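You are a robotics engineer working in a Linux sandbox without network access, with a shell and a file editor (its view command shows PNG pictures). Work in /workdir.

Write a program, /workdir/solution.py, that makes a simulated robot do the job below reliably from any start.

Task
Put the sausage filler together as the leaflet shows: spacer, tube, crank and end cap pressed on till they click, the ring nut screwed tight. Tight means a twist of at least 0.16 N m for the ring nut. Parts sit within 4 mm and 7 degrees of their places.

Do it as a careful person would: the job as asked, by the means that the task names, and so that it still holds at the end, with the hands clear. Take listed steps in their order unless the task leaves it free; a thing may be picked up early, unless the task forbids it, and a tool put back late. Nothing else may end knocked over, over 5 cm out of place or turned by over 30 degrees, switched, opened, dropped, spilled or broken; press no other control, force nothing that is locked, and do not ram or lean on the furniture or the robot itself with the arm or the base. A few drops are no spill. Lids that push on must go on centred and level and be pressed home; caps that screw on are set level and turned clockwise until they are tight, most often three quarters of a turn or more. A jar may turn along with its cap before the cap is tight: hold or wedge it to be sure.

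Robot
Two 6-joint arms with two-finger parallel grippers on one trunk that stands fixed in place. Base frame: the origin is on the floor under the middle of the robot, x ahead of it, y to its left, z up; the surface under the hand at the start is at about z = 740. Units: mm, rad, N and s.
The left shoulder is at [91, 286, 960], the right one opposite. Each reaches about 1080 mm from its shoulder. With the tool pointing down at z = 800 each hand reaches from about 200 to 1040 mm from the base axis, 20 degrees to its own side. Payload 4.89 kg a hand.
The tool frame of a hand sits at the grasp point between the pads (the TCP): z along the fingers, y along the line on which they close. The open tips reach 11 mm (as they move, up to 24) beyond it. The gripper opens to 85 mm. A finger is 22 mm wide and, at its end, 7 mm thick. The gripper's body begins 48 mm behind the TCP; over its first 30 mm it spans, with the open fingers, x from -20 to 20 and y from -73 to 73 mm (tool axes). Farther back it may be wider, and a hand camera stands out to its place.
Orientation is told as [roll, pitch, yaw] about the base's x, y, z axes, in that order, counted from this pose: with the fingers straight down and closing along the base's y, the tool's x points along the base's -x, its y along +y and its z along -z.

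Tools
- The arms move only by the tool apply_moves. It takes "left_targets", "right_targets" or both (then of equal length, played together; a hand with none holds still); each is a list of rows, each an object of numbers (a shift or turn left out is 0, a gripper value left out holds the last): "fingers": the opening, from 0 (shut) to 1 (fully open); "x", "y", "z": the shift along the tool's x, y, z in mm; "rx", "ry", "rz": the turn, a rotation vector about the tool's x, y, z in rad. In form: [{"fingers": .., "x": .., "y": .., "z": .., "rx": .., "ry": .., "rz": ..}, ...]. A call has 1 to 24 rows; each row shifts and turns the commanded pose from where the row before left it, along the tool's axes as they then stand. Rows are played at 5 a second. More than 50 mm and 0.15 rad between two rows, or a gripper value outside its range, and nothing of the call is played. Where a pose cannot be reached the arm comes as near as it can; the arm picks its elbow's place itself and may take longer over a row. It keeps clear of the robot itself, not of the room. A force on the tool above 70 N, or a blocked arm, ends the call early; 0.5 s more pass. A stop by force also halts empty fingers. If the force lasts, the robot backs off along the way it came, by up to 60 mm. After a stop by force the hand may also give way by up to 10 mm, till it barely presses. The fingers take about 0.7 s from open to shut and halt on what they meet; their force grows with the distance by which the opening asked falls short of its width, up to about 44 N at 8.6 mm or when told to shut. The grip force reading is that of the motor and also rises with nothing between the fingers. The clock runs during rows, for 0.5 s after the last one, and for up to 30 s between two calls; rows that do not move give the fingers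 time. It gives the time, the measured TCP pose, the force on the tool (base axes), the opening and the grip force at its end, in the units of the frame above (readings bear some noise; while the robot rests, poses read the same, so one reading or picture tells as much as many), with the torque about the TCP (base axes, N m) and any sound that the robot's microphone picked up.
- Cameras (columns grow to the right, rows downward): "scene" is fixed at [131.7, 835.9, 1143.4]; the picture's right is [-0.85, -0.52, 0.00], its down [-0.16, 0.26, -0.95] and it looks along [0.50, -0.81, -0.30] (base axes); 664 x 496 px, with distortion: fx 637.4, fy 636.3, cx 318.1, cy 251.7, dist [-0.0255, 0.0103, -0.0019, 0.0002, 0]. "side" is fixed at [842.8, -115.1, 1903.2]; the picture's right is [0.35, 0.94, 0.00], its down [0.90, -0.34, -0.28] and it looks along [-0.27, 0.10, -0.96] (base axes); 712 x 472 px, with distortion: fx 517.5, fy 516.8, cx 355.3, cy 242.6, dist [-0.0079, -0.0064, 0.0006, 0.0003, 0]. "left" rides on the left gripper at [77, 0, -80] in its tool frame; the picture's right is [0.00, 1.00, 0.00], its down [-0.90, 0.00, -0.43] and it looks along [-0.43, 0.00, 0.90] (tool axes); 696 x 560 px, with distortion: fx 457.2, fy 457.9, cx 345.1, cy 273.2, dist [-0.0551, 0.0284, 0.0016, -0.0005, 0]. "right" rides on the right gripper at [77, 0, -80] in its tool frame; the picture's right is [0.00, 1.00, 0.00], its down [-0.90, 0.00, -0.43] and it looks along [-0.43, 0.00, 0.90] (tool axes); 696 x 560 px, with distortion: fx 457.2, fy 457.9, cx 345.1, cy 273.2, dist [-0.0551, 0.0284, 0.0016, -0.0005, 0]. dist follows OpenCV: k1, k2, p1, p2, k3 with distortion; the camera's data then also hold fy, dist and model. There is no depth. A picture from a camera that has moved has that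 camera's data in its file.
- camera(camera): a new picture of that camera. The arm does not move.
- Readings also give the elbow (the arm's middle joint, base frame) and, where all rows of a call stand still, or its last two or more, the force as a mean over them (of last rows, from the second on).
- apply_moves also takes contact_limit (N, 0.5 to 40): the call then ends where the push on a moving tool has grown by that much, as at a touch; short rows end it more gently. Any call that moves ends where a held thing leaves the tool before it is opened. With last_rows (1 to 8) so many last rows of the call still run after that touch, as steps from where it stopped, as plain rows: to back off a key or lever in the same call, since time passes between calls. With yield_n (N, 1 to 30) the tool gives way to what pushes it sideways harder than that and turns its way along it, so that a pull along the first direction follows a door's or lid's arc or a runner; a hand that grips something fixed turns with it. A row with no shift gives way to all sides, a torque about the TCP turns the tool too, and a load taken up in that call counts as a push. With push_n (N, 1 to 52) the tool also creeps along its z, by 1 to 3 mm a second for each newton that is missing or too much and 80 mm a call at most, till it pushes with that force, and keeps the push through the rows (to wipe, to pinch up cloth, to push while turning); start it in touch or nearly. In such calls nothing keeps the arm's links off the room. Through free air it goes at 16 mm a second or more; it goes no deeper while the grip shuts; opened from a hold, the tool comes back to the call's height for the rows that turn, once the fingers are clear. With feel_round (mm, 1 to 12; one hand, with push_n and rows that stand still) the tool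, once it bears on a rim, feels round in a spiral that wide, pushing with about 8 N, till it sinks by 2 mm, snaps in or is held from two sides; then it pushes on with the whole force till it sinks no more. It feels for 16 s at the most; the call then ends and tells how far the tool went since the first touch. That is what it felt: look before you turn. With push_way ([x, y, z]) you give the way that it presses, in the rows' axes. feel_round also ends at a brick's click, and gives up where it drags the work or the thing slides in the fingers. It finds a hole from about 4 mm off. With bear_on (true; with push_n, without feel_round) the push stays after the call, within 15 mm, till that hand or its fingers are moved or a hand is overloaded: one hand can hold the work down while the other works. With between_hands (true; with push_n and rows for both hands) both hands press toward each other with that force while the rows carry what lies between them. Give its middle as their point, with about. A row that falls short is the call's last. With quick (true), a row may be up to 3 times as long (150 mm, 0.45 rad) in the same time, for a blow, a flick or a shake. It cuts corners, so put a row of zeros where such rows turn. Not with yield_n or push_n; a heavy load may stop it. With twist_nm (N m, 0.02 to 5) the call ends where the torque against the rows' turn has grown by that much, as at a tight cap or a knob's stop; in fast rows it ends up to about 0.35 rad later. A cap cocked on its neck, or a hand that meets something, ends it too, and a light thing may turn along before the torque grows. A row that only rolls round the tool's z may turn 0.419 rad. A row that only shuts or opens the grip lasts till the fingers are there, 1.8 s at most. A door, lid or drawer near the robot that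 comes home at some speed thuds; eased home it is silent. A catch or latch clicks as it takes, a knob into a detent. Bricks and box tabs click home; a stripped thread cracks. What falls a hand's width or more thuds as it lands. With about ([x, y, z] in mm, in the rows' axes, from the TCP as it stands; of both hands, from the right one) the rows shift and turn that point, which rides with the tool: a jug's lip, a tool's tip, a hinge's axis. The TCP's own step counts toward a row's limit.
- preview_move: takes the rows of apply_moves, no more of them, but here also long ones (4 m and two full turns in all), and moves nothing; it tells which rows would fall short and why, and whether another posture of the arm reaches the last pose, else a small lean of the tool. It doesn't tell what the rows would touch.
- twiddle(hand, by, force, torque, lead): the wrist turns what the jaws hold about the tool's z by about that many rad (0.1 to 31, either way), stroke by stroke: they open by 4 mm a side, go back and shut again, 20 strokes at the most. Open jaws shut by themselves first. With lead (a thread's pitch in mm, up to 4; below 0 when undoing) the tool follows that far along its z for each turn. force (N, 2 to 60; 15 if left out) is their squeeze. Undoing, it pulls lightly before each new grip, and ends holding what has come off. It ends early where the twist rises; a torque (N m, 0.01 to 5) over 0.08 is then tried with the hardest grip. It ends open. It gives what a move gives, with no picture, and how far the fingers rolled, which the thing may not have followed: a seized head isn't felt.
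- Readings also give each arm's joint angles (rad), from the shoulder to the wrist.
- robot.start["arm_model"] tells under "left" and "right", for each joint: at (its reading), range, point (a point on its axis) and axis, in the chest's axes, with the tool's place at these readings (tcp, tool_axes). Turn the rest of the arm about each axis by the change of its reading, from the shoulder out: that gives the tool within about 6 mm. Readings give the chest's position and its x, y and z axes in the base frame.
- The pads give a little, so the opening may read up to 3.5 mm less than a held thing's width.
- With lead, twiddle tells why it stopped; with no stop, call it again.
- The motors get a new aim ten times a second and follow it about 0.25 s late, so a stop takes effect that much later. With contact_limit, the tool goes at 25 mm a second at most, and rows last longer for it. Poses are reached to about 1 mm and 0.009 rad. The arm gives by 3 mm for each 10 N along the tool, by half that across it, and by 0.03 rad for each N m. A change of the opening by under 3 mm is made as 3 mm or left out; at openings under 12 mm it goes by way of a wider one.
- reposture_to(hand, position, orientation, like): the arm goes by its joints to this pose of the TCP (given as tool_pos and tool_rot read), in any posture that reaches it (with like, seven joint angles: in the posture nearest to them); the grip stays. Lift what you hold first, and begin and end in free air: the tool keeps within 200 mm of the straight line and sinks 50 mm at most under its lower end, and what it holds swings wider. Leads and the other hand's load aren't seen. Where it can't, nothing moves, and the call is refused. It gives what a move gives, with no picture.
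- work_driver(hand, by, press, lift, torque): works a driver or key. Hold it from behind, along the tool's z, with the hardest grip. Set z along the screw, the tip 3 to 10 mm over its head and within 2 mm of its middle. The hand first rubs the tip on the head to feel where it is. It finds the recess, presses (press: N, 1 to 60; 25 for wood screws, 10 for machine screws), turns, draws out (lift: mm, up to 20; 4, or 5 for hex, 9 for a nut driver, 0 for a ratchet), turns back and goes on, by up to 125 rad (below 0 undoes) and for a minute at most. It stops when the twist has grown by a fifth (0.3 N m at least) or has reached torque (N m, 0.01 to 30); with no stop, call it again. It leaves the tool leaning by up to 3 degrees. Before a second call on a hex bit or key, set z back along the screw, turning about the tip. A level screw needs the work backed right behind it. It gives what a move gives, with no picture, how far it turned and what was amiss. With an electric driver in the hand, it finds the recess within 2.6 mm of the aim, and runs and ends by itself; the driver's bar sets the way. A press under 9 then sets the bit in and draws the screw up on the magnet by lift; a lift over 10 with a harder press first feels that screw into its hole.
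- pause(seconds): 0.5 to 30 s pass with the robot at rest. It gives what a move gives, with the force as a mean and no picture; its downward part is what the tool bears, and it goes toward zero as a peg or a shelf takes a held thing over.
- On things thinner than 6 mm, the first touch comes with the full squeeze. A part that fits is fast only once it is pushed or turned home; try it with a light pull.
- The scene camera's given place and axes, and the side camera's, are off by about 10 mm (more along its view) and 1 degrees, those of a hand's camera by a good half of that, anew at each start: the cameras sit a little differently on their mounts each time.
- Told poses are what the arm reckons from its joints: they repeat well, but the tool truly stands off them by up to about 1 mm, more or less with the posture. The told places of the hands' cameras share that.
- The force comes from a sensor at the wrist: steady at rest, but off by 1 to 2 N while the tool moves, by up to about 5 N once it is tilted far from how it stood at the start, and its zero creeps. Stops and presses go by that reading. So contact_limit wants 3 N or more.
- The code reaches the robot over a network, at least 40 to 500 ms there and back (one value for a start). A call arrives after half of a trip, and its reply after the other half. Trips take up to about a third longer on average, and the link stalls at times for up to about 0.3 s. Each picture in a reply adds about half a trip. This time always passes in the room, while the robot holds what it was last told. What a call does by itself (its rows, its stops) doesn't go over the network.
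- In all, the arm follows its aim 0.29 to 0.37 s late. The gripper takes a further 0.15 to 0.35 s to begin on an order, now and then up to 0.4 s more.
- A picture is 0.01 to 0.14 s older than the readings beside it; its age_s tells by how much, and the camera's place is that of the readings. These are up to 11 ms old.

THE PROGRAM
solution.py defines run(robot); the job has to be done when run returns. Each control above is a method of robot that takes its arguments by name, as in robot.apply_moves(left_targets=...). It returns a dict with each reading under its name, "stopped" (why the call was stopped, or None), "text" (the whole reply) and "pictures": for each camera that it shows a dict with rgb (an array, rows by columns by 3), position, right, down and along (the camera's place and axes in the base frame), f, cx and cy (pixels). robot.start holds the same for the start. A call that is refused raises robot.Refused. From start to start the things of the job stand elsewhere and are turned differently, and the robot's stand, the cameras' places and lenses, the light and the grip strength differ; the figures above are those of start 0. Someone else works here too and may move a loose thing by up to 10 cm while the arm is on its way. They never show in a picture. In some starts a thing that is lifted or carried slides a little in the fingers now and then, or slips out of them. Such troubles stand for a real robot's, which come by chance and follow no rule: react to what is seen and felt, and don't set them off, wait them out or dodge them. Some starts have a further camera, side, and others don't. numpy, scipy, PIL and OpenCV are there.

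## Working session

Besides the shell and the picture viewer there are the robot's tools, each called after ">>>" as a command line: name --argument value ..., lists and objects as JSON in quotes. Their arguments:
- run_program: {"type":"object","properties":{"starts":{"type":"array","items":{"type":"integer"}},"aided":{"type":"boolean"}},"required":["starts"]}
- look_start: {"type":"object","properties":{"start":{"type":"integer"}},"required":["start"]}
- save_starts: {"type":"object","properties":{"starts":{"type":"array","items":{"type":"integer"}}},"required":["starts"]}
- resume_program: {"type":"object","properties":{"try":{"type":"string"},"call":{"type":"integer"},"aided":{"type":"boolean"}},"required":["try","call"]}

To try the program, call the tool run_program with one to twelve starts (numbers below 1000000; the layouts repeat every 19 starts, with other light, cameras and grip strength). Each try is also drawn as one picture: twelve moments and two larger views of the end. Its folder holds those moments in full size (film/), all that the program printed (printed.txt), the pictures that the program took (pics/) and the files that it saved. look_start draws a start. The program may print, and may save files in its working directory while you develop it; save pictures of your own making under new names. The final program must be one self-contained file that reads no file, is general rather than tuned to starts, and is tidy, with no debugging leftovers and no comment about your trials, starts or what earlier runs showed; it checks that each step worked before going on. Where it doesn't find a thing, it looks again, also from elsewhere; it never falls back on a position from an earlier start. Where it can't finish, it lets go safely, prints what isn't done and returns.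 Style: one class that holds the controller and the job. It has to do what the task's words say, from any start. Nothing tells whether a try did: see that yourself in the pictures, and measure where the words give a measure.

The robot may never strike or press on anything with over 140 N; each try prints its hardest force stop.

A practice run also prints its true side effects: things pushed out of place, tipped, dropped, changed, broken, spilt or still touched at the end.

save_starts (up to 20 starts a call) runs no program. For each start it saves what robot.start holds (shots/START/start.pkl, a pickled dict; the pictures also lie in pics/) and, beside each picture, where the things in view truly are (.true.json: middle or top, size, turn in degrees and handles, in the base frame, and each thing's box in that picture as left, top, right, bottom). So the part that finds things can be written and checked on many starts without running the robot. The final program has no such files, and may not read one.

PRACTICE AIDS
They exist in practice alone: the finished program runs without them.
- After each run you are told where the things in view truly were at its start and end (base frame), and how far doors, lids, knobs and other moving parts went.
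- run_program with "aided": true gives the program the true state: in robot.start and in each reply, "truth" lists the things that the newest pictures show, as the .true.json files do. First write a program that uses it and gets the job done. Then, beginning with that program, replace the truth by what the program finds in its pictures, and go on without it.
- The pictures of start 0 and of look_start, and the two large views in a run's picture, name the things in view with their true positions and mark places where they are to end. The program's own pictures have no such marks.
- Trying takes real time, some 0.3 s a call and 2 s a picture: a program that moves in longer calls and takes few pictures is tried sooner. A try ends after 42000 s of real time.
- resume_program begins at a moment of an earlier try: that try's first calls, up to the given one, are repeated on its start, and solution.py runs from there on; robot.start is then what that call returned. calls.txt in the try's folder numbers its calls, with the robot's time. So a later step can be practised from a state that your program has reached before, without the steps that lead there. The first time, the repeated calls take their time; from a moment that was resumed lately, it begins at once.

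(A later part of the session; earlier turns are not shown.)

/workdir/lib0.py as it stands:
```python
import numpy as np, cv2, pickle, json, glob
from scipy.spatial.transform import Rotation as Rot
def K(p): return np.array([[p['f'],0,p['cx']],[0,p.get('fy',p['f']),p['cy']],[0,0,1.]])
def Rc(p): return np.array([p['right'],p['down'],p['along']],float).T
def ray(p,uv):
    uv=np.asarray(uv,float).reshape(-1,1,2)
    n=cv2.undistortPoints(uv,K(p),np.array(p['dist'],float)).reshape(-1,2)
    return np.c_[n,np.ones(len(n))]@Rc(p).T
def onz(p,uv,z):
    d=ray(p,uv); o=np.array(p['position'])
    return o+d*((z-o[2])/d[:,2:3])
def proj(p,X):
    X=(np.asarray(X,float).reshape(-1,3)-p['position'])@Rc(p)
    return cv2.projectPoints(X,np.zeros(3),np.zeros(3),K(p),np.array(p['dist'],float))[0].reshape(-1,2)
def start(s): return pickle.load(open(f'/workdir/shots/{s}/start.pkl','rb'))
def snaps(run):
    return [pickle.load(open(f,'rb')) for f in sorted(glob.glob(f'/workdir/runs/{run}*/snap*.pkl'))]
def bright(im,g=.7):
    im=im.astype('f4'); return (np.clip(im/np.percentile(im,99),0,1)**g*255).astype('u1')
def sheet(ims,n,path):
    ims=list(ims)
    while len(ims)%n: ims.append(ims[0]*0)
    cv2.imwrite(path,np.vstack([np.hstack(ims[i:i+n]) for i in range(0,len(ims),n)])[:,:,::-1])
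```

```bash
cd /workdir && cat dims.py && cat tmp/t4.py && cat solution.py && ls tmp runs runs/004_start8 | head -150
```

```text
import sys; sys.path.insert(0,'/workdir')
from meas import *
AX=frame(EX,EY)
def stand(p):
    a,b,c,d,e=p('ox',20.5),p('oy',18.5),p('ix',12.5),p('iy',10.5),p('zs',70)
    cx,cy=p('cx',20),p('cy',18); hz=p('hz',85); hr=p('hr',3.7); px,py,pz=p('px',79),p('py',64),p('pz',12)
    return [block((-px,px),(-py,py),(p('p0',3),pz)),block((-cx,cx),(-cy,cy),(p('c0',14),e)),
        block((-a,-c),(-b,b),(e,100)),block((c,a),(-b,b),(e,100)),block((-c,c),(-b,-d),(e,100)),block((-c,c),(d,b),(e,100)),
        ring(hr,frame(EY,EZ,(0,-b-.03,hz))),ring(hr,frame(EY,EZ,(0,b+.03,hz)))]
def barrel(p):
    R=p('R',23); ri=p('ri',18); rh=p('rh',6.5); s=p('seam',32); n=p('nr',19); ni=p('ni',15); top=p('top',67)
    return [lathe([(ri,-44),(p('rf',22),-44),(R,-42),(R,s),(R,44),(rh,44),(rh,s),(ri,s)],AX,soft=(2,)),
        lathe([(ni,12),(n,12),(n,top),(p('nc',16.5),top),(ni,top-p('ch',1.5))],shift(p('nx',4),0,0))]
def auger(p):
    a,b,c,d,e,f=p('r1',4),p('r2',9),p('r3',16.5),p('r4',6),p('r5',4.5),p('r6',3)
    z1,z2,z3,z4,z5=p('z1',-53),p('z2',14),p('z3',17),p('z4',42),p('z5',56)
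    return [lathe([(0,-64),(a,-64),(a,z1),(b,z1),(b,z2),(c,z2),(c,z3),(d,z3),(d,z4),(e,z4),(e,z5),(f,z5),(f,62.5),(p('r7',2),64),(0,64)],AX)]
def pin(p):
    R,r,z=p('R',10),p('r',3),p('z',-13)
    return [lathe([(0,-33),(p('rc',8),-33),(R,p('zc',-31)),(R,z),(r,z),(r,p('zt',29)),(p('rt',1.2),33),(0,33)],AX)]
def spacer(p):
    R,ri,z=p('R',22.5),p('ri',14.6),p('z',6); a,b=p('hi',4.7),p('ho',7); hz=p('hz',6)
    return [lathe([(ri,0),(17.5,0),(17.5,z),(R,z),(R,16),(p('rc',15.6),16),(ri,p('zc',15))]),lathe([(a,0),(b,0),(b,hz),(a,hz)])]
def tube(p):
    R,z1,z2=p('R',22.5),p('z1',6),p('z2',9)
    return [lathe([(11,0),(14,0),(14,z1),(R,z1),(R,z2),(p('r1',13.5),z2),(p('r2',9.5),76),(p('r3',7.5),76)])]
def nut(p):
    R,ri,z=p('R',28),p('ri',17),p('z',27)
    return [lathe([(23.5,0),(R,0),(R,30),(ri,30),(ri,z),(23.5,z)])]
def collar(p):
    R,ri=p('R',13),p('ri',6.6)
    return [lathe([(ri,0),(R,0),(R,11),(p('rc',7.6),11),(ri,p('zc',10))])]
def cap(p):
    R=p('R',11); return [lathe([(0,0),(R,0),(R,p('zc',16)),(p('rc',9),18),(0,18)])]
def hopper(p):
    R,Ri,ri,z=p('R',51),p('Ri',48.5),p('ri',15),p('zf',22); ro=p('ro',23.5); zs=p('zs',18)
    return [lathe([(20,0),(ro,0),(ro,18),(R,p('z1',31)),(R,48),(Ri,48),(Ri,p('z2',33)),(p('rf',24),z),(p('rc',16),z),(ri,z-1),(ri,zs),(20,zs)])]
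def pusher(p):
    a,b,c,d=p('r1',14),p('r2',21),p('r3',11),p('r4',14); z1,z2=p('z1',42),p('z2',48)
    return [lathe([(0,0),(p('r0',13),0),(a,2),(a,z1),(b,z1),(b,z2),(c,z2),(c,p('z3',76)),(d,p('z4',80)),(d,p('z5',87)),(p('r5',11),91),(0,91)],soft=(1,2,7,8,9,10))]
def crank(p):
    R,ri,h=p('R',12),p('ri',5),p('h',14); w=p('w',6)
    return [lathe([(ri,0),(R,0),(R,h),(ri,h)]),block((10,p('L',84)),(-w,w),(p('a0',1),p('a1',9))),lathe([(0,9),(p('h1',7),9),(p('h2',10),p('z2',40)),(p('h3',9.5),p('z3',57)),(p('h4',7),60),(0,60)],shift(p('hx',73),0,0),soft=(2,3,4))]
class P:
    def __init__(s): s.v={}; s.v0={}
    def __call__(s,k,x): s.v0.setdefault(k,x); return s.v.setdefault(k,x)
def raw(solids,eye): return np.vstack([solid_edges(s,eye,2.)[0] for s in solids]),np.vstack([solid_edges(s,eye,2.)[1] for s in solids])
def solve(G,T,F,M,free_mount=True,reaches=(5,4,3,2.5,2,1.5,1.5),tsig=(5,5,3,.002,.002,.05),PP=None):
    names=list(F); PP=PP or {n:P() for n in names}
    for n in names: F[n](PP[n])
    idx={}; k=12
    for n in names: idx[n]=k; k+=6+len(PP[n].v)
    for reach in reaches:
        H=np.zeros((k,k)); g=np.zeros(k); H[:12,:12]+=np.eye(12)*(1e-3 if free_mount else 1e12); tot={}
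        for n in names:
            pp=PP[n]; i0=idx[n]; keys=list(pp.v); base=F[n](pp); alt=[]
            for q in keys: pp.v[q]+=1e-4; alt.append(F[n](pp)); pp.v[q]-=1e-4
            ii=np.arange(i0,i0+6+len(keys)); H[ii,ii]+=np.r_[1/np.array(tsig)**2.,np.ones(len(keys))/2]
            g[ii[6:]]-=np.array([pp.v[q]-pp.v0[q] for q in keys])/2
            for v in G[n]:
                v.eye=v.told@M[v.hand]; eye=moved(inv(T[n]),v.eye[:3,3])
                X,D=raw(base,eye); keep=np.ones(len(X),bool)
                for s in base: keep&=~hidden_by(s,X,eye)
                for shapes,place in getattr(v,'screens',[]):
                    for s in shapes: keep&=~hidden_by(s,moved(inv(place)@T[n],X),moved(inv(place),v.eye[:3,3]))
                uv=project(v,moved(T[n],X)); keep&=((uv>4)&(uv<v.size-5)).all(1)
                W=moved(T[n],X[keep]); uv,nn,w0=pixel_normals(v,W,D[keep]@T[n][:3,:3].T); e,c=find_edges(v,uv,nn,reach)
                d=lambda u,h: np.sum((u-uv)*nn,1)/h
                J=[d(to_pixels(v,moved(inv(v.eye@twist(a*1e-4)),W)),1e-4) for a in np.eye(6)]
                J+=[d(project(v,moved(T[n]@twist(a*1e-4),X[keep])),1e-4) for a in np.eye(6)]
                for a in alt:
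                    X2=raw(a,eye)[0]; J.append(d(project(v,moved(T[n],X2[keep])),1e-4) if len(X2)==len(X) else 0*e)
                J=np.array(J).T; w=w0*c/(1+(e/(reach*.6))**2)
                m0=0 if v.hand=='left' else 6; jj=np.r_[m0:m0+6,ii]
                H[np.ix_(jj,jj)]+=J.T@(J*w[:,None]); g[jj]+=J.T@(w*e); tot.setdefault(n,[]).append(np.median(abs(e[c>.5])))
        x=np.linalg.solve(H,g); M['left']=M['left']@twist(x[:6]); M['right']=M['right']@twist(x[6:12])
        for n in names:
            i0=idx[n]; T[n]=T[n]@twist(x[i0:i0+6])
            for j,q in enumerate(PP[n].v): PP[n].v[q]+=x[i0+6+j]
    for n in names: print(n,{q:round(float(a),1) for q,a in PP[n].v.items()},np.round(tot[n],1))
    return PP
if __name__=='__main__':
    G,TR=survey(); M=pickle.load(open('tmp/mount8.pkl','rb'))
    F={f.__name__:f for f in (stand,barrel,auger,pin,spacer,tube,nut,collar,cap,hopper,pusher,crank)}
    T={n:fit0(F[n](P()),tpose(n,TR[n]),G[n]) for n in F}
    PP=solve(G,T,F,M)
    for n in F:
        d=untwist(inv(tpose(n,TR[n]))@T[n]); print(n,(T[n][:3,3]-tpose(n,TR[n])[:3,3]).round(2),np.degrees(d[3:]).round(2))
    for h in M: print(h,untwist(M[h])[:3].round(2),np.degrees(untwist(M[h])[3:]).round(2))
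    pickle.dump(M,open('tmp/mount8b.pkl','wb'))
import sys; sys.path.insert(0,'/workdir')
from meas import *
import dims
M=pickle.load(open('tmp/mount8b.pkl','rb'))
G,TR=survey(mount='mount8b')
def auger(p):
    out=[]; a,b,t,w=p('yi',18),p('yo',22),p('top',759),p('w',4); f=p('floor',750)
    for x in (p('x1',-42),p('x2',7)):
        out+=[block((x-w,x+w),(a,b),(f,t)),block((x-w,x+w),(-b,-a),(f,t)),block((x-w,x+w),(-b,b),(744,f))]
    return out
def pin(p):
    out=[]; t,w=p('top',760),p('w',4)
    for x,a,b,f,t in ((p('x1',-23),p('a1',10.6),p('b1',14.6),753,t),(p('x2',21),p('a2',3.6),p('b2',7.6),760,p('t2',764))):
        out+=[block((x-w,x+w),(a,b),(f,t)),block((x-w,x+w),(-b,-a),(f,t)),block((x-w,x+w),(-b,b),(744,f))]
    return out
def barrel(p):
    a,b=p('a',24),p('b',24); return [block((-a,a),(-b,b),(744,p('top',770))),block((-p('sx',17),p('sx',17)),(-p('sy',17),p('sy',17)),(p('s0',773),p('s1',779)))]
F=dict(auger=auger,pin=pin,barrel=barrel); T={}; ims=[]
for n in F:
    Tp=fit0(getattr(dims,n)(dims.P()),tpose(n,TR[n]),G[n],sig=(5,5,3,.002,.002,.05))
    T[n]=Tp.copy(); T[n][2,3]=0
    print(n,Tp[:3,3])
    for v in G[n]: v.screens=[(getattr(dims,n)(dims.P()),Tp)]
PP=dims.solve(G,T,F,M,free_mount=False,reaches=(9,8,7,6,5,4,3,2,2,1.5),tsig=(.01,.3,.001,1e-4,1e-4,.01))
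for n,i in (('auger',1),('auger',4),('pin',1),('pin',2),('barrel',1),('barrel',2)): ims.append(overlay(G[n][i],[(F[n](PP[n]),T[n])],size=450))
def tray(p):
    a,b,c,d,t=p('a',135),p('b',165),p('c',131),p('d',161),p('top',752)
    return [block((c,a),(-145,145),(744,t)),block((-a,-c),(-145,145),(744,t)),block((-115,115),(d,b),(744,t)),block((-115,115),(-b,-d),(744,t))]
G['tray']=G['nut']+G['auger']+G['pin']; T={'tray':pose((701,219,0))@turn(EZ,-93)}
PP=dims.solve(G,T,{'tray':tray},M,free_mount=False,reaches=(6,5,4,3,2,2,1.5),tsig=(2,2,.001,1e-4,1e-4,.01))
ims+=[overlay(G['tray'][i],[(tray(PP['tray']),T['tray'])],size=450,box=(348,200,200)) for i in (0,1)]
sheet(ims,4,'tmp/a.png')
import sys; sys.path.insert(0,'/workdir')
from dev import *
def run(robot):
    b=B(robot); h='right'
    T=dict(b.truth); D=rot([0,0,0])
    def raw(rows,**k):
        b.note(robot.apply_moves(**{h+'_targets':rows},**k)); b.say(h)
    b.go('left',[520,480,1080],D)
    b.go(h,[540,-100,900],D)
    print('zero'); [raw([dict(x=0)]) for i in range(3)]
    print('small'); [raw([dict(y=.3)]) for i in range(6)]
    print('small back'); [raw([dict(y=-.3)]) for i in range(4)]
    print('big'); 
    for i in range(3): raw([dict(y=-45)]*3); raw([dict(y=45)]*3)
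    print('turn+shift'); raw([dict(x=40,rz=.14)]); raw([dict(rz=-.14)]); raw([dict(x=-40)])
    b.sync(h)
    b.go(h,[560,-190,800],D)
    for w in (85,60,45,25,0):
        b.grip(h,w); b.go(h,[560,-190,770],D,quiet=True); b.go(h,[560,-190,740],D,step=3,contact_limit=5)
        raw([dict(x=0)]*2)
        if w==0:
            raw([dict(z=3)]); raw([dict(x=0)]*2); raw([dict(x=0)]*2); raw([dict(z=3)]); raw([dict(z=-1)]); print(b.last['text'])
        b.sync(h); b.go(h,[560,-190,780],D,quiet=True)
    b.snap(h,'f0')
    b.go(h,[560,-190,1000],D,quiet=True)
    for w in (10,20,30,40,50,60,70,85):
        b.grip(h,w); b.snap(h,'f%d'%w)
    # stand
    c=np.array(T['filler stand']['centre']); yaw=np.radians(T['filler stand']['yaw']+180)
    R=rot([0,0,yaw]); b.go(h,[c[0],c[1],900],R,fingers=70); b.go(h,[c[0],c[1],825],R); b.grip(h,0)
    b.go(h,[c[0],c[1],845],R,step=5,still=3)
    print(b.last['text'])
    R=rot([0,0,yaw+np.radians(74)])
    b.go(h,[c[0],c[1]+20,845],R,still=3); b.go(h,[c[0],c[1]+20,815],R,step=4,contact_limit=8); b.grip(h,70); b.go(h,[c[0],c[1]+20,960],R)
    # gripper portrait
    b.go(h,[620,-60,1000],rot([0,0,0]),fingers=45)
    for yaw in (0,np.pi/2):
        b.go(h,[620,-60,1000],rot([0,0,yaw]))
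        p,R=b.viewpose([610,-60,1080],-90,15,330)
        if b.can('left',(p,R)): b.go('left',p,R); b.snap('left','portrait')
        else: print('cannot')
runs:
002_start0
003_start8
004_start8
005_start8

runs/004_start8:
calls.txt
film
film.png
pics
printed.txt
snap000.pkl
snap001.pkl
snap002.pkl
snap003.pkl
snap004.pkl
snap005.pkl
snap006.pkl
snap007.pkl
snap008.pkl
snap009.pkl
snap010.pkl
snap011.pkl
snap012.pkl
snap013.pkl
snap014.pkl
snap015.pkl
snap016.pkl
snap017.pkl
snap018.pkl
snap019.pkl
snap020.pkl
snap021.pkl
snap022.pkl
snap023.pkl
snap024.pkl
snap025.pkl
snap026.pkl
snap027.pkl
snap028.pkl
snap029.pkl
snap030.pkl
snap031.pkl
snap032.pkl
snap033.pkl
snap034.pkl
snap035.pkl
snap036.pkl
snap037.pkl
snap038.pkl
snap039.pkl
snap040.pkl
snap041.pkl
snap042.pkl
snap043.pkl
snap044.pkl
snap045.pkl
snap046.pkl
snap047.pkl
snap048.pkl
snap049.pkl
snap050.pkl
snap051.pkl
snap052.pkl
snap053.pkl
snap054.pkl
snap055.pkl
snap056.pkl
snap057.pkl
snap058.pkl
snap059.pkl
snap060.pkl
snap061.pkl
snap062.pkl
snap063.pkl
snap064.pkl
snap065.pkl
snap066.pkl
snap067.pkl
snap068.pkl
snap069.pkl
snap070.pkl
snap071.pkl
snap072.pkl
snap073.pkl
snap074.pkl
solution.py

tmp:
a.png
all_left.png
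all_right.png
all_scene.png
all_side.png
l0.png
l1.png
l10.png
l11.png
l12.png
l13.png
l14.png
l15.png
l2.png
l3.png
l4.png
l5.png
l6.png
l7.png
l8.png
l9.png
leaf.png
mount8.pkl
mount8b.pkl
s_auger.png
s_barrel.png
s_cap.png
s_collar.png
s_crank.png
s_hopper.png
s_nut.png
s_pin.png
s_pusher.png
s_spacer.png
s_stand.png
s_tube.png
t1.py
t2.py
t3.py
t4.py
```

```bash
cd /workdir && python - <<'E'
import re
s=open('dims.py').read()
s=s.replace("keep&=((uv>4)&(uv<v.size-5)).all(1)\n","keep&=((uv>4)&(uv<v.size-5)).all(1)\n                if keep.sum()<3: continue\n")
open('dims.py','w').write(s)
E
python tmp/t4.py
```

```text
auger [804.91418578 205.05975191 767.15403947]
pin [605.23684683 163.34412788 762.80636925]
barrel [ 797.07377876 -325.08780118  801.78032389]
auger {'yi': 17.9, 'yo': 21.7, 'top': 758.2, 'w': 3.9, 'floor': 749.4, 'x1': -40.7, 'x2': 7.2} [0.5 0.3 0.3 0.4 0.6]
pin {'top': 762.6, 'w': 3.9, 'x1': -23.4, 'a1': 10.7, 'b1': 14.4, 'x2': 22.7, 'a2': 3.7, 'b2': 7.4, 't2': 762.7} [0.4 0.3 0.5 0.4 0.3 0.3]
barrel {'a': 24.5, 'b': 25.1, 'top': 768.6, 'sx': 17.7, 'sy': 16.0, 's0': 772.6, 's1': 779.4} [0.7 0.5 0.2 0.2 1. ]
tray {'a': 134.6, 'b': 164.6, 'c': 132.3, 'd': 162.5, 'top': 751.6} [0.7 0.7 0.6 0.6 0.8 0.5 0.5 0.5 0.5 0.6 0.6 0.5 0.6 0.5 0.5 0.8 0.7]
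```

View /workdir/tmp/a.png

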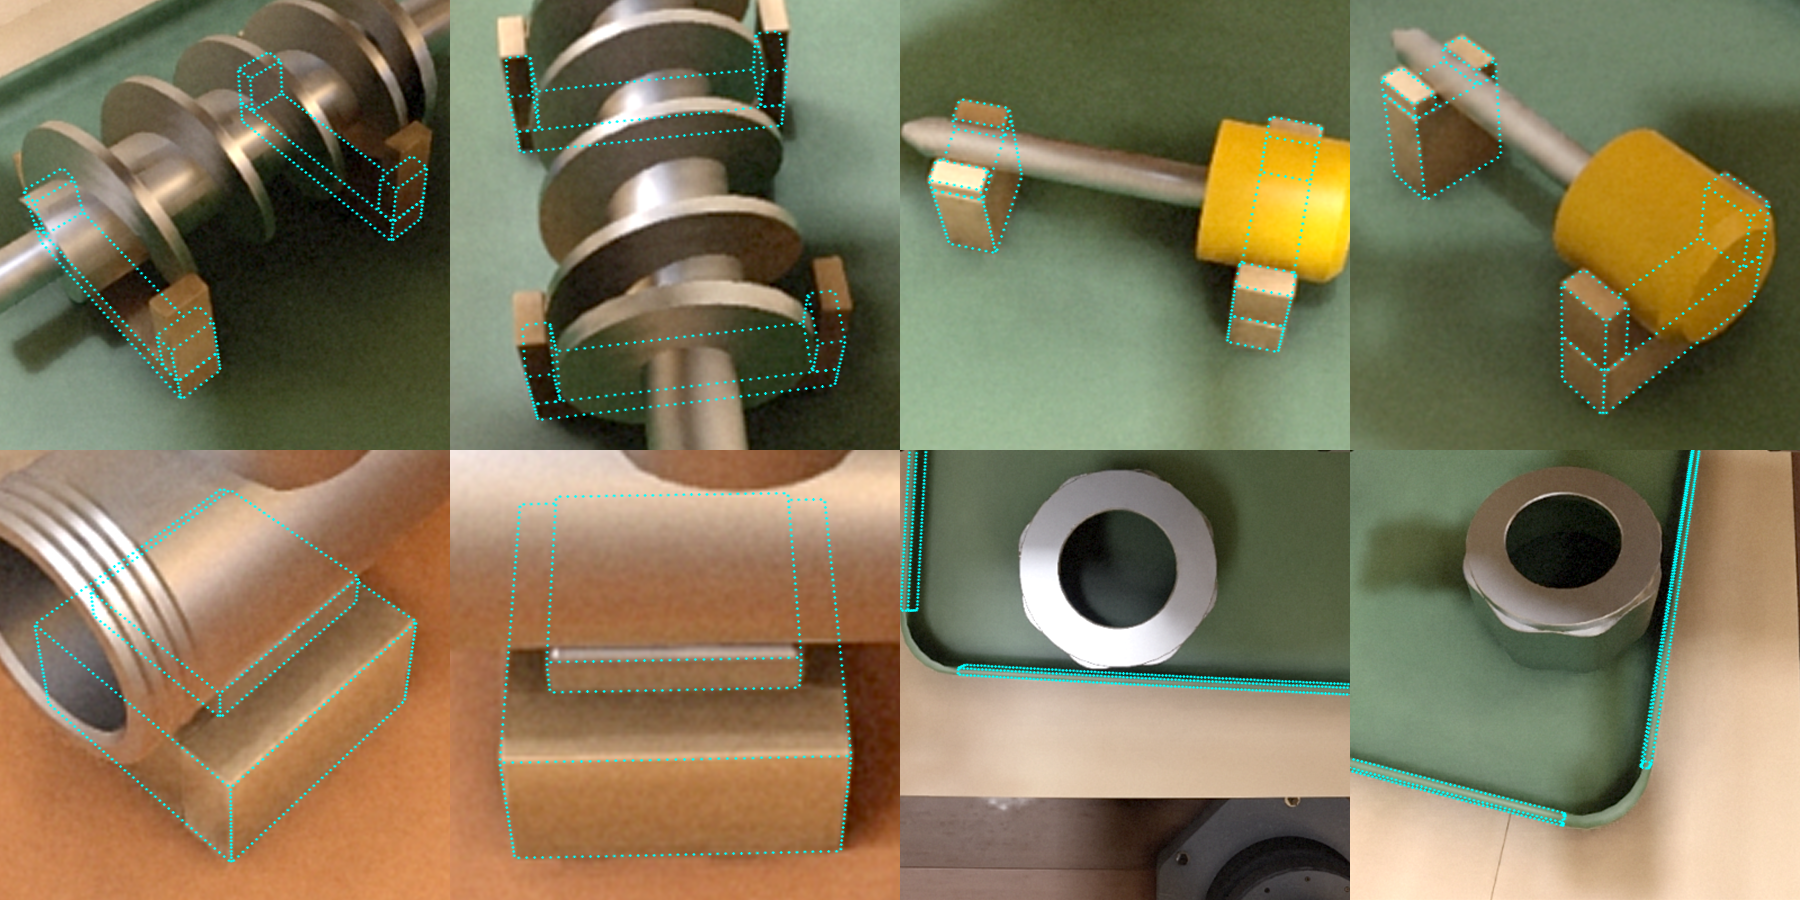

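View /workdir/tmp/leaf.png

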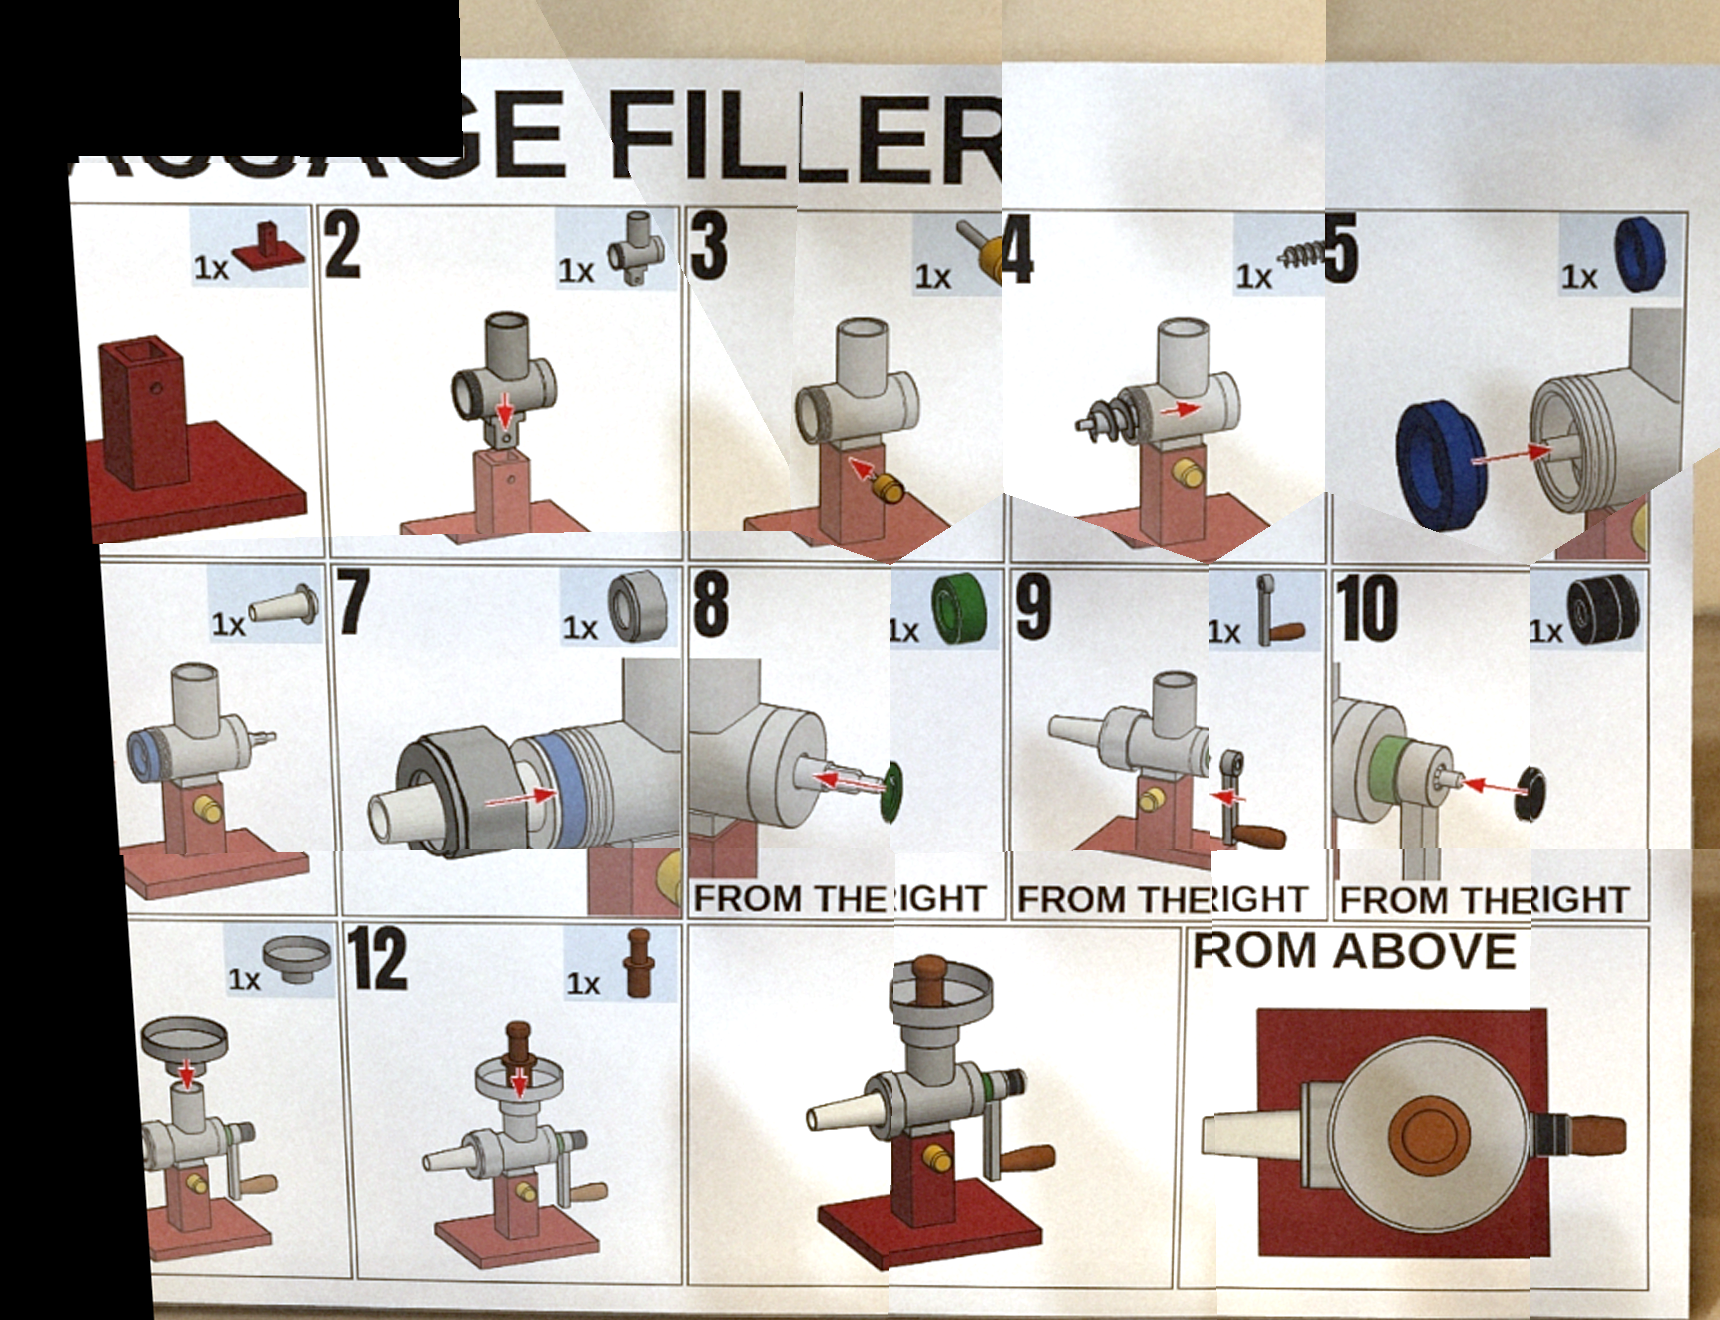

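View /workdir/start0/pics/000_scene.png

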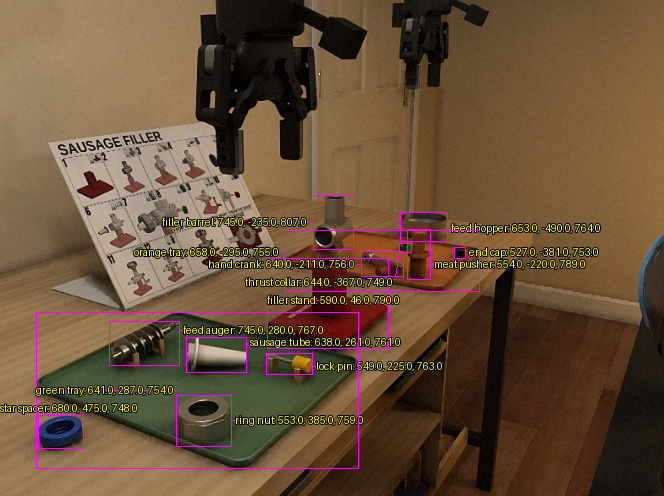

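```bash
cd /workdir
python - <<'E'
from lib0 import *
import numpy as np
np.set_printoptions(precision=3,suppress=True,linewidth=150)
s=start(0)
print(list(s))
for h in ('left','right'):
    m=s['arm_model'][h]
    for k in m: print(h,k,np.array(m[k]).tolist())
for t in s.get('truth',[]): print(t)
print({k:(v if k!='rgb' else v.shape) for k,v in s['pictures']['left'].items()})
E
ls shots/0 shots/0/pics; cat shots/0/pics/000_side.true.json | head -c 2500
```

```text
['stopped', 'text', 't', 'left_tool_pos', 'left_tool_rot', 'left_wrist_force', 'left_torque', 'left_gripper_width', 'left_finger_force', 'left_joint angles', 'left_elbow', 'right_tool_pos', 'right_tool_rot', 'right_wrist_force', 'right_torque', 'right_gripper_width', 'right_finger_force', 'right_joint angles', 'right_elbow', 'chest position', 'chest axes', 'pictures', 'arm_model']
left at [-0.22881, -0.22759, 0.0, 1.98671, 1.75877, 1.5701, -0.22881]
left range [[-2.96706, 2.96706], [-1.65806, 1.95477], [0.0, 0.0], [0.03491, 2.86234], [-1.15192, 4.76475], [-2.96706, 2.96706], [-3.05433, 3.05433]]
left point [[60.0, 420.0, 0.0], [91.3, 285.6, 0.0], [91.3, 285.6, 0.0], [-31.8, 391.4, 414.0], [343.3, 478.8, 340.7], [372.1, 355.1, 340.7], [469.4, 377.7, 240.6]]
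left axis [[0.0, 0.0, -1.0], [-0.2268, 0.974, 0.0], [0.0, 0.0, 0.0], [-0.2268, 0.974, 0.0], [0.2268, -0.974, 0.0], [0.974, 0.2268, -0.0003], [0.0001, 0.0008, 1.0]]
left slides [False, False, False, False, False, False, False]
left tcp [469.4, 377.6, 98.6]
left tool_axes [[-1.0, 0.0001, 0.0001], [0.0001, 1.0, -0.0008], [-0.0001, -0.0008, -1.0]]
right at [0.24714, 0.0836, 0.0, 1.58458, 1.66819, 1.5708, 0.24749]
right range [[-2.96706, 2.96706], [-1.65806, 1.95477], [0.0, 0.0], [0.03491, 2.86234], [-1.15192, 4.76475], [-2.96706, 2.96706], [-3.05433, 3.05433]]
right point [[60.0, -420.0, 0.0], [26.2, -286.2, 0.0], [26.2, -286.2, 0.0], [92.7, -404.5, 423.5], [471.0, -309.1, 385.4], [439.9, -186.0, 385.4], [536.9, -161.5, 285.4]]
right axis [[0.0, 0.0, 1.0], [-0.2446, 0.9696, 0.0], [0.0, 0.0, 0.0], [-0.2446, 0.9696, 0.0], [0.2446, -0.9696, 0.0], [-0.9696, -0.2446, 0.0], [0.0, 0.0001, -1.0]]
right slides [False, False, False, False, False, False, False]
right tcp [536.9, -161.5, 143.4]
right tool_axes [[-1.0, 0.0004, 0.0], [0.0004, 1.0, 0.0001], [0.0, 0.0001, -1.0]]
{'position': array([ 392.7,  377.2, 1137.9]), 'right': array([-0.001,  1.   , -0.001]), 'down': array([0.903, 0.001, 0.43 ]), 'along': array([ 0.43 , -0.   , -0.903]), 'f': 457.2, 'cx': 345.1, 'cy': 273.2, 'fy': 457.9, 'dist': array([-0.055,  0.028,  0.002, -0.001,  0.   ]), 'model': 'radial', 'age_s': 0.04, 'rgb': (560, 696, 3)}
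shots/0:
pics
start.pkl

shots/0/pics:
000_left.json
000_left.png
000_left.true.json
000_right.json
000_right.png
000_right.true.json
000_scene.json
000_scene.png
000_scene.true.json
000_side.json
000_side.png
000_side.true.json
{"time_s": 0.0, "things": [{"name": "filler stand", "centre": [590.0, 46.0, 790.0], "size": [160.0, 130.0, 100.0], "yaw": 91.0, "tilt": 0, "foot_top_z": [740.0, 840.0], "box": [336, 224, 421, 299]}, {"name": "filler barrel", "centre": [745.0, -235.0, 807.0], "size": [126.0, 46.0, 88.0], "yaw": -86.0, "tilt": 90, "foot_top_z": [744.0, 871.0], "box": [256, 351, 304, 389]}, {"name": "lock pin", "centre": [549.0, 225.0, 763.0], "size": [20.0, 20.0, 66.0], "yaw": -89.0, "tilt": 90, "foot_top_z": [753.0, 773.0], "box": [435, 203, 451, 230]}, {"name": "feed auger", "centre": [745.0, 280.0, 767.0], "size": [34.0, 34.0, 128.0], "yaw": 1.0, "tilt": 90, "foot_top_z": [749.0, 785.0], "box": [476, 273, 530, 299]}, {"name": "thrust collar", "centre": [644.0, -367.0, 749.0], "size": [26.0, 26.0, 11.0], "yaw": -90.0, "tilt": 0, "foot_top_z": [744.0, 755.0], "box": [203, 343, 217, 355]}, {"name": "feed hopper", "centre": [653.0, -490.0, 764.0], "size": [104.0, 101.0, 48.0], "yaw": -87.0, "tilt": 0, "foot_top_z": [740.0, 788.0], "box": [124, 347, 178, 398]}, {"name": "meat pusher", "centre": [554.0, -220.0, 789.0], "size": [42.0, 42.0, 91.0], "yaw": -106.0, "tilt": 0, "foot_top_z": [744.0, 835.0], "box": [249, 273, 269, 294]}, {"name": "star spacer", "centre": [680.0, 475.0, 748.0], "size": [45.0, 45.0, 16.0], "yaw": -104.0, "tilt": 0, "foot_top_z": [740.0, 756.0], "box": [554, 223, 576, 243]}, {"name": "sausage tube", "centre": [638.0, 261.0, 761.0], "size": [45.0, 45.0, 76.0], "yaw": -138.0, "tilt": 101, "foot_top_z": [731.0, 790.0], "box": [457, 237, 492, 261]},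 {"name": "ring nut", "centre": [553.0, 385.0, 759.0], "size": [59.0, 59.0, 30.0], "yaw": 109.0, "tilt": 0, "foot_top_z": [744.0, 774.0], "box": [493, 183, 521, 210]}, {"name": "hand crank", "centre": [640.0, -211.0, 756.0], "size": [96.0, 24.0, 60.0], "yaw": 166.0, "tilt": 86, "foot_top_z": [739.0, 772.0], "box": [263, 300, 291, 345]}, {"name": "end cap", "centre": [527.0, -381.0, 753.0], "size": [22.0, 22.0, 18.0], "yaw": 144.0, "tilt": 0, "foot_top_z": [744.0, 762.0], "box": [183, 295, 196, 307]}, {"name": "green tray", "centre": [641.0, 287.0, 754.0], "size": [270.0, 330.0, 27.0], "yaw": -89.0, "tilt": 0, "foot_top_z": [740.0, 767.0], "box": [404, 167, 567, 333]}, {"name": "orange tray", "centre": [658.0, -295.0, 755.0], "size": [270.0, 330.0, 30.0], "yaw": -87.0, "tilt": 0, "foot_top_z": [740.0, 770.0], "box": [163, 254, 329, 441]}]}
```

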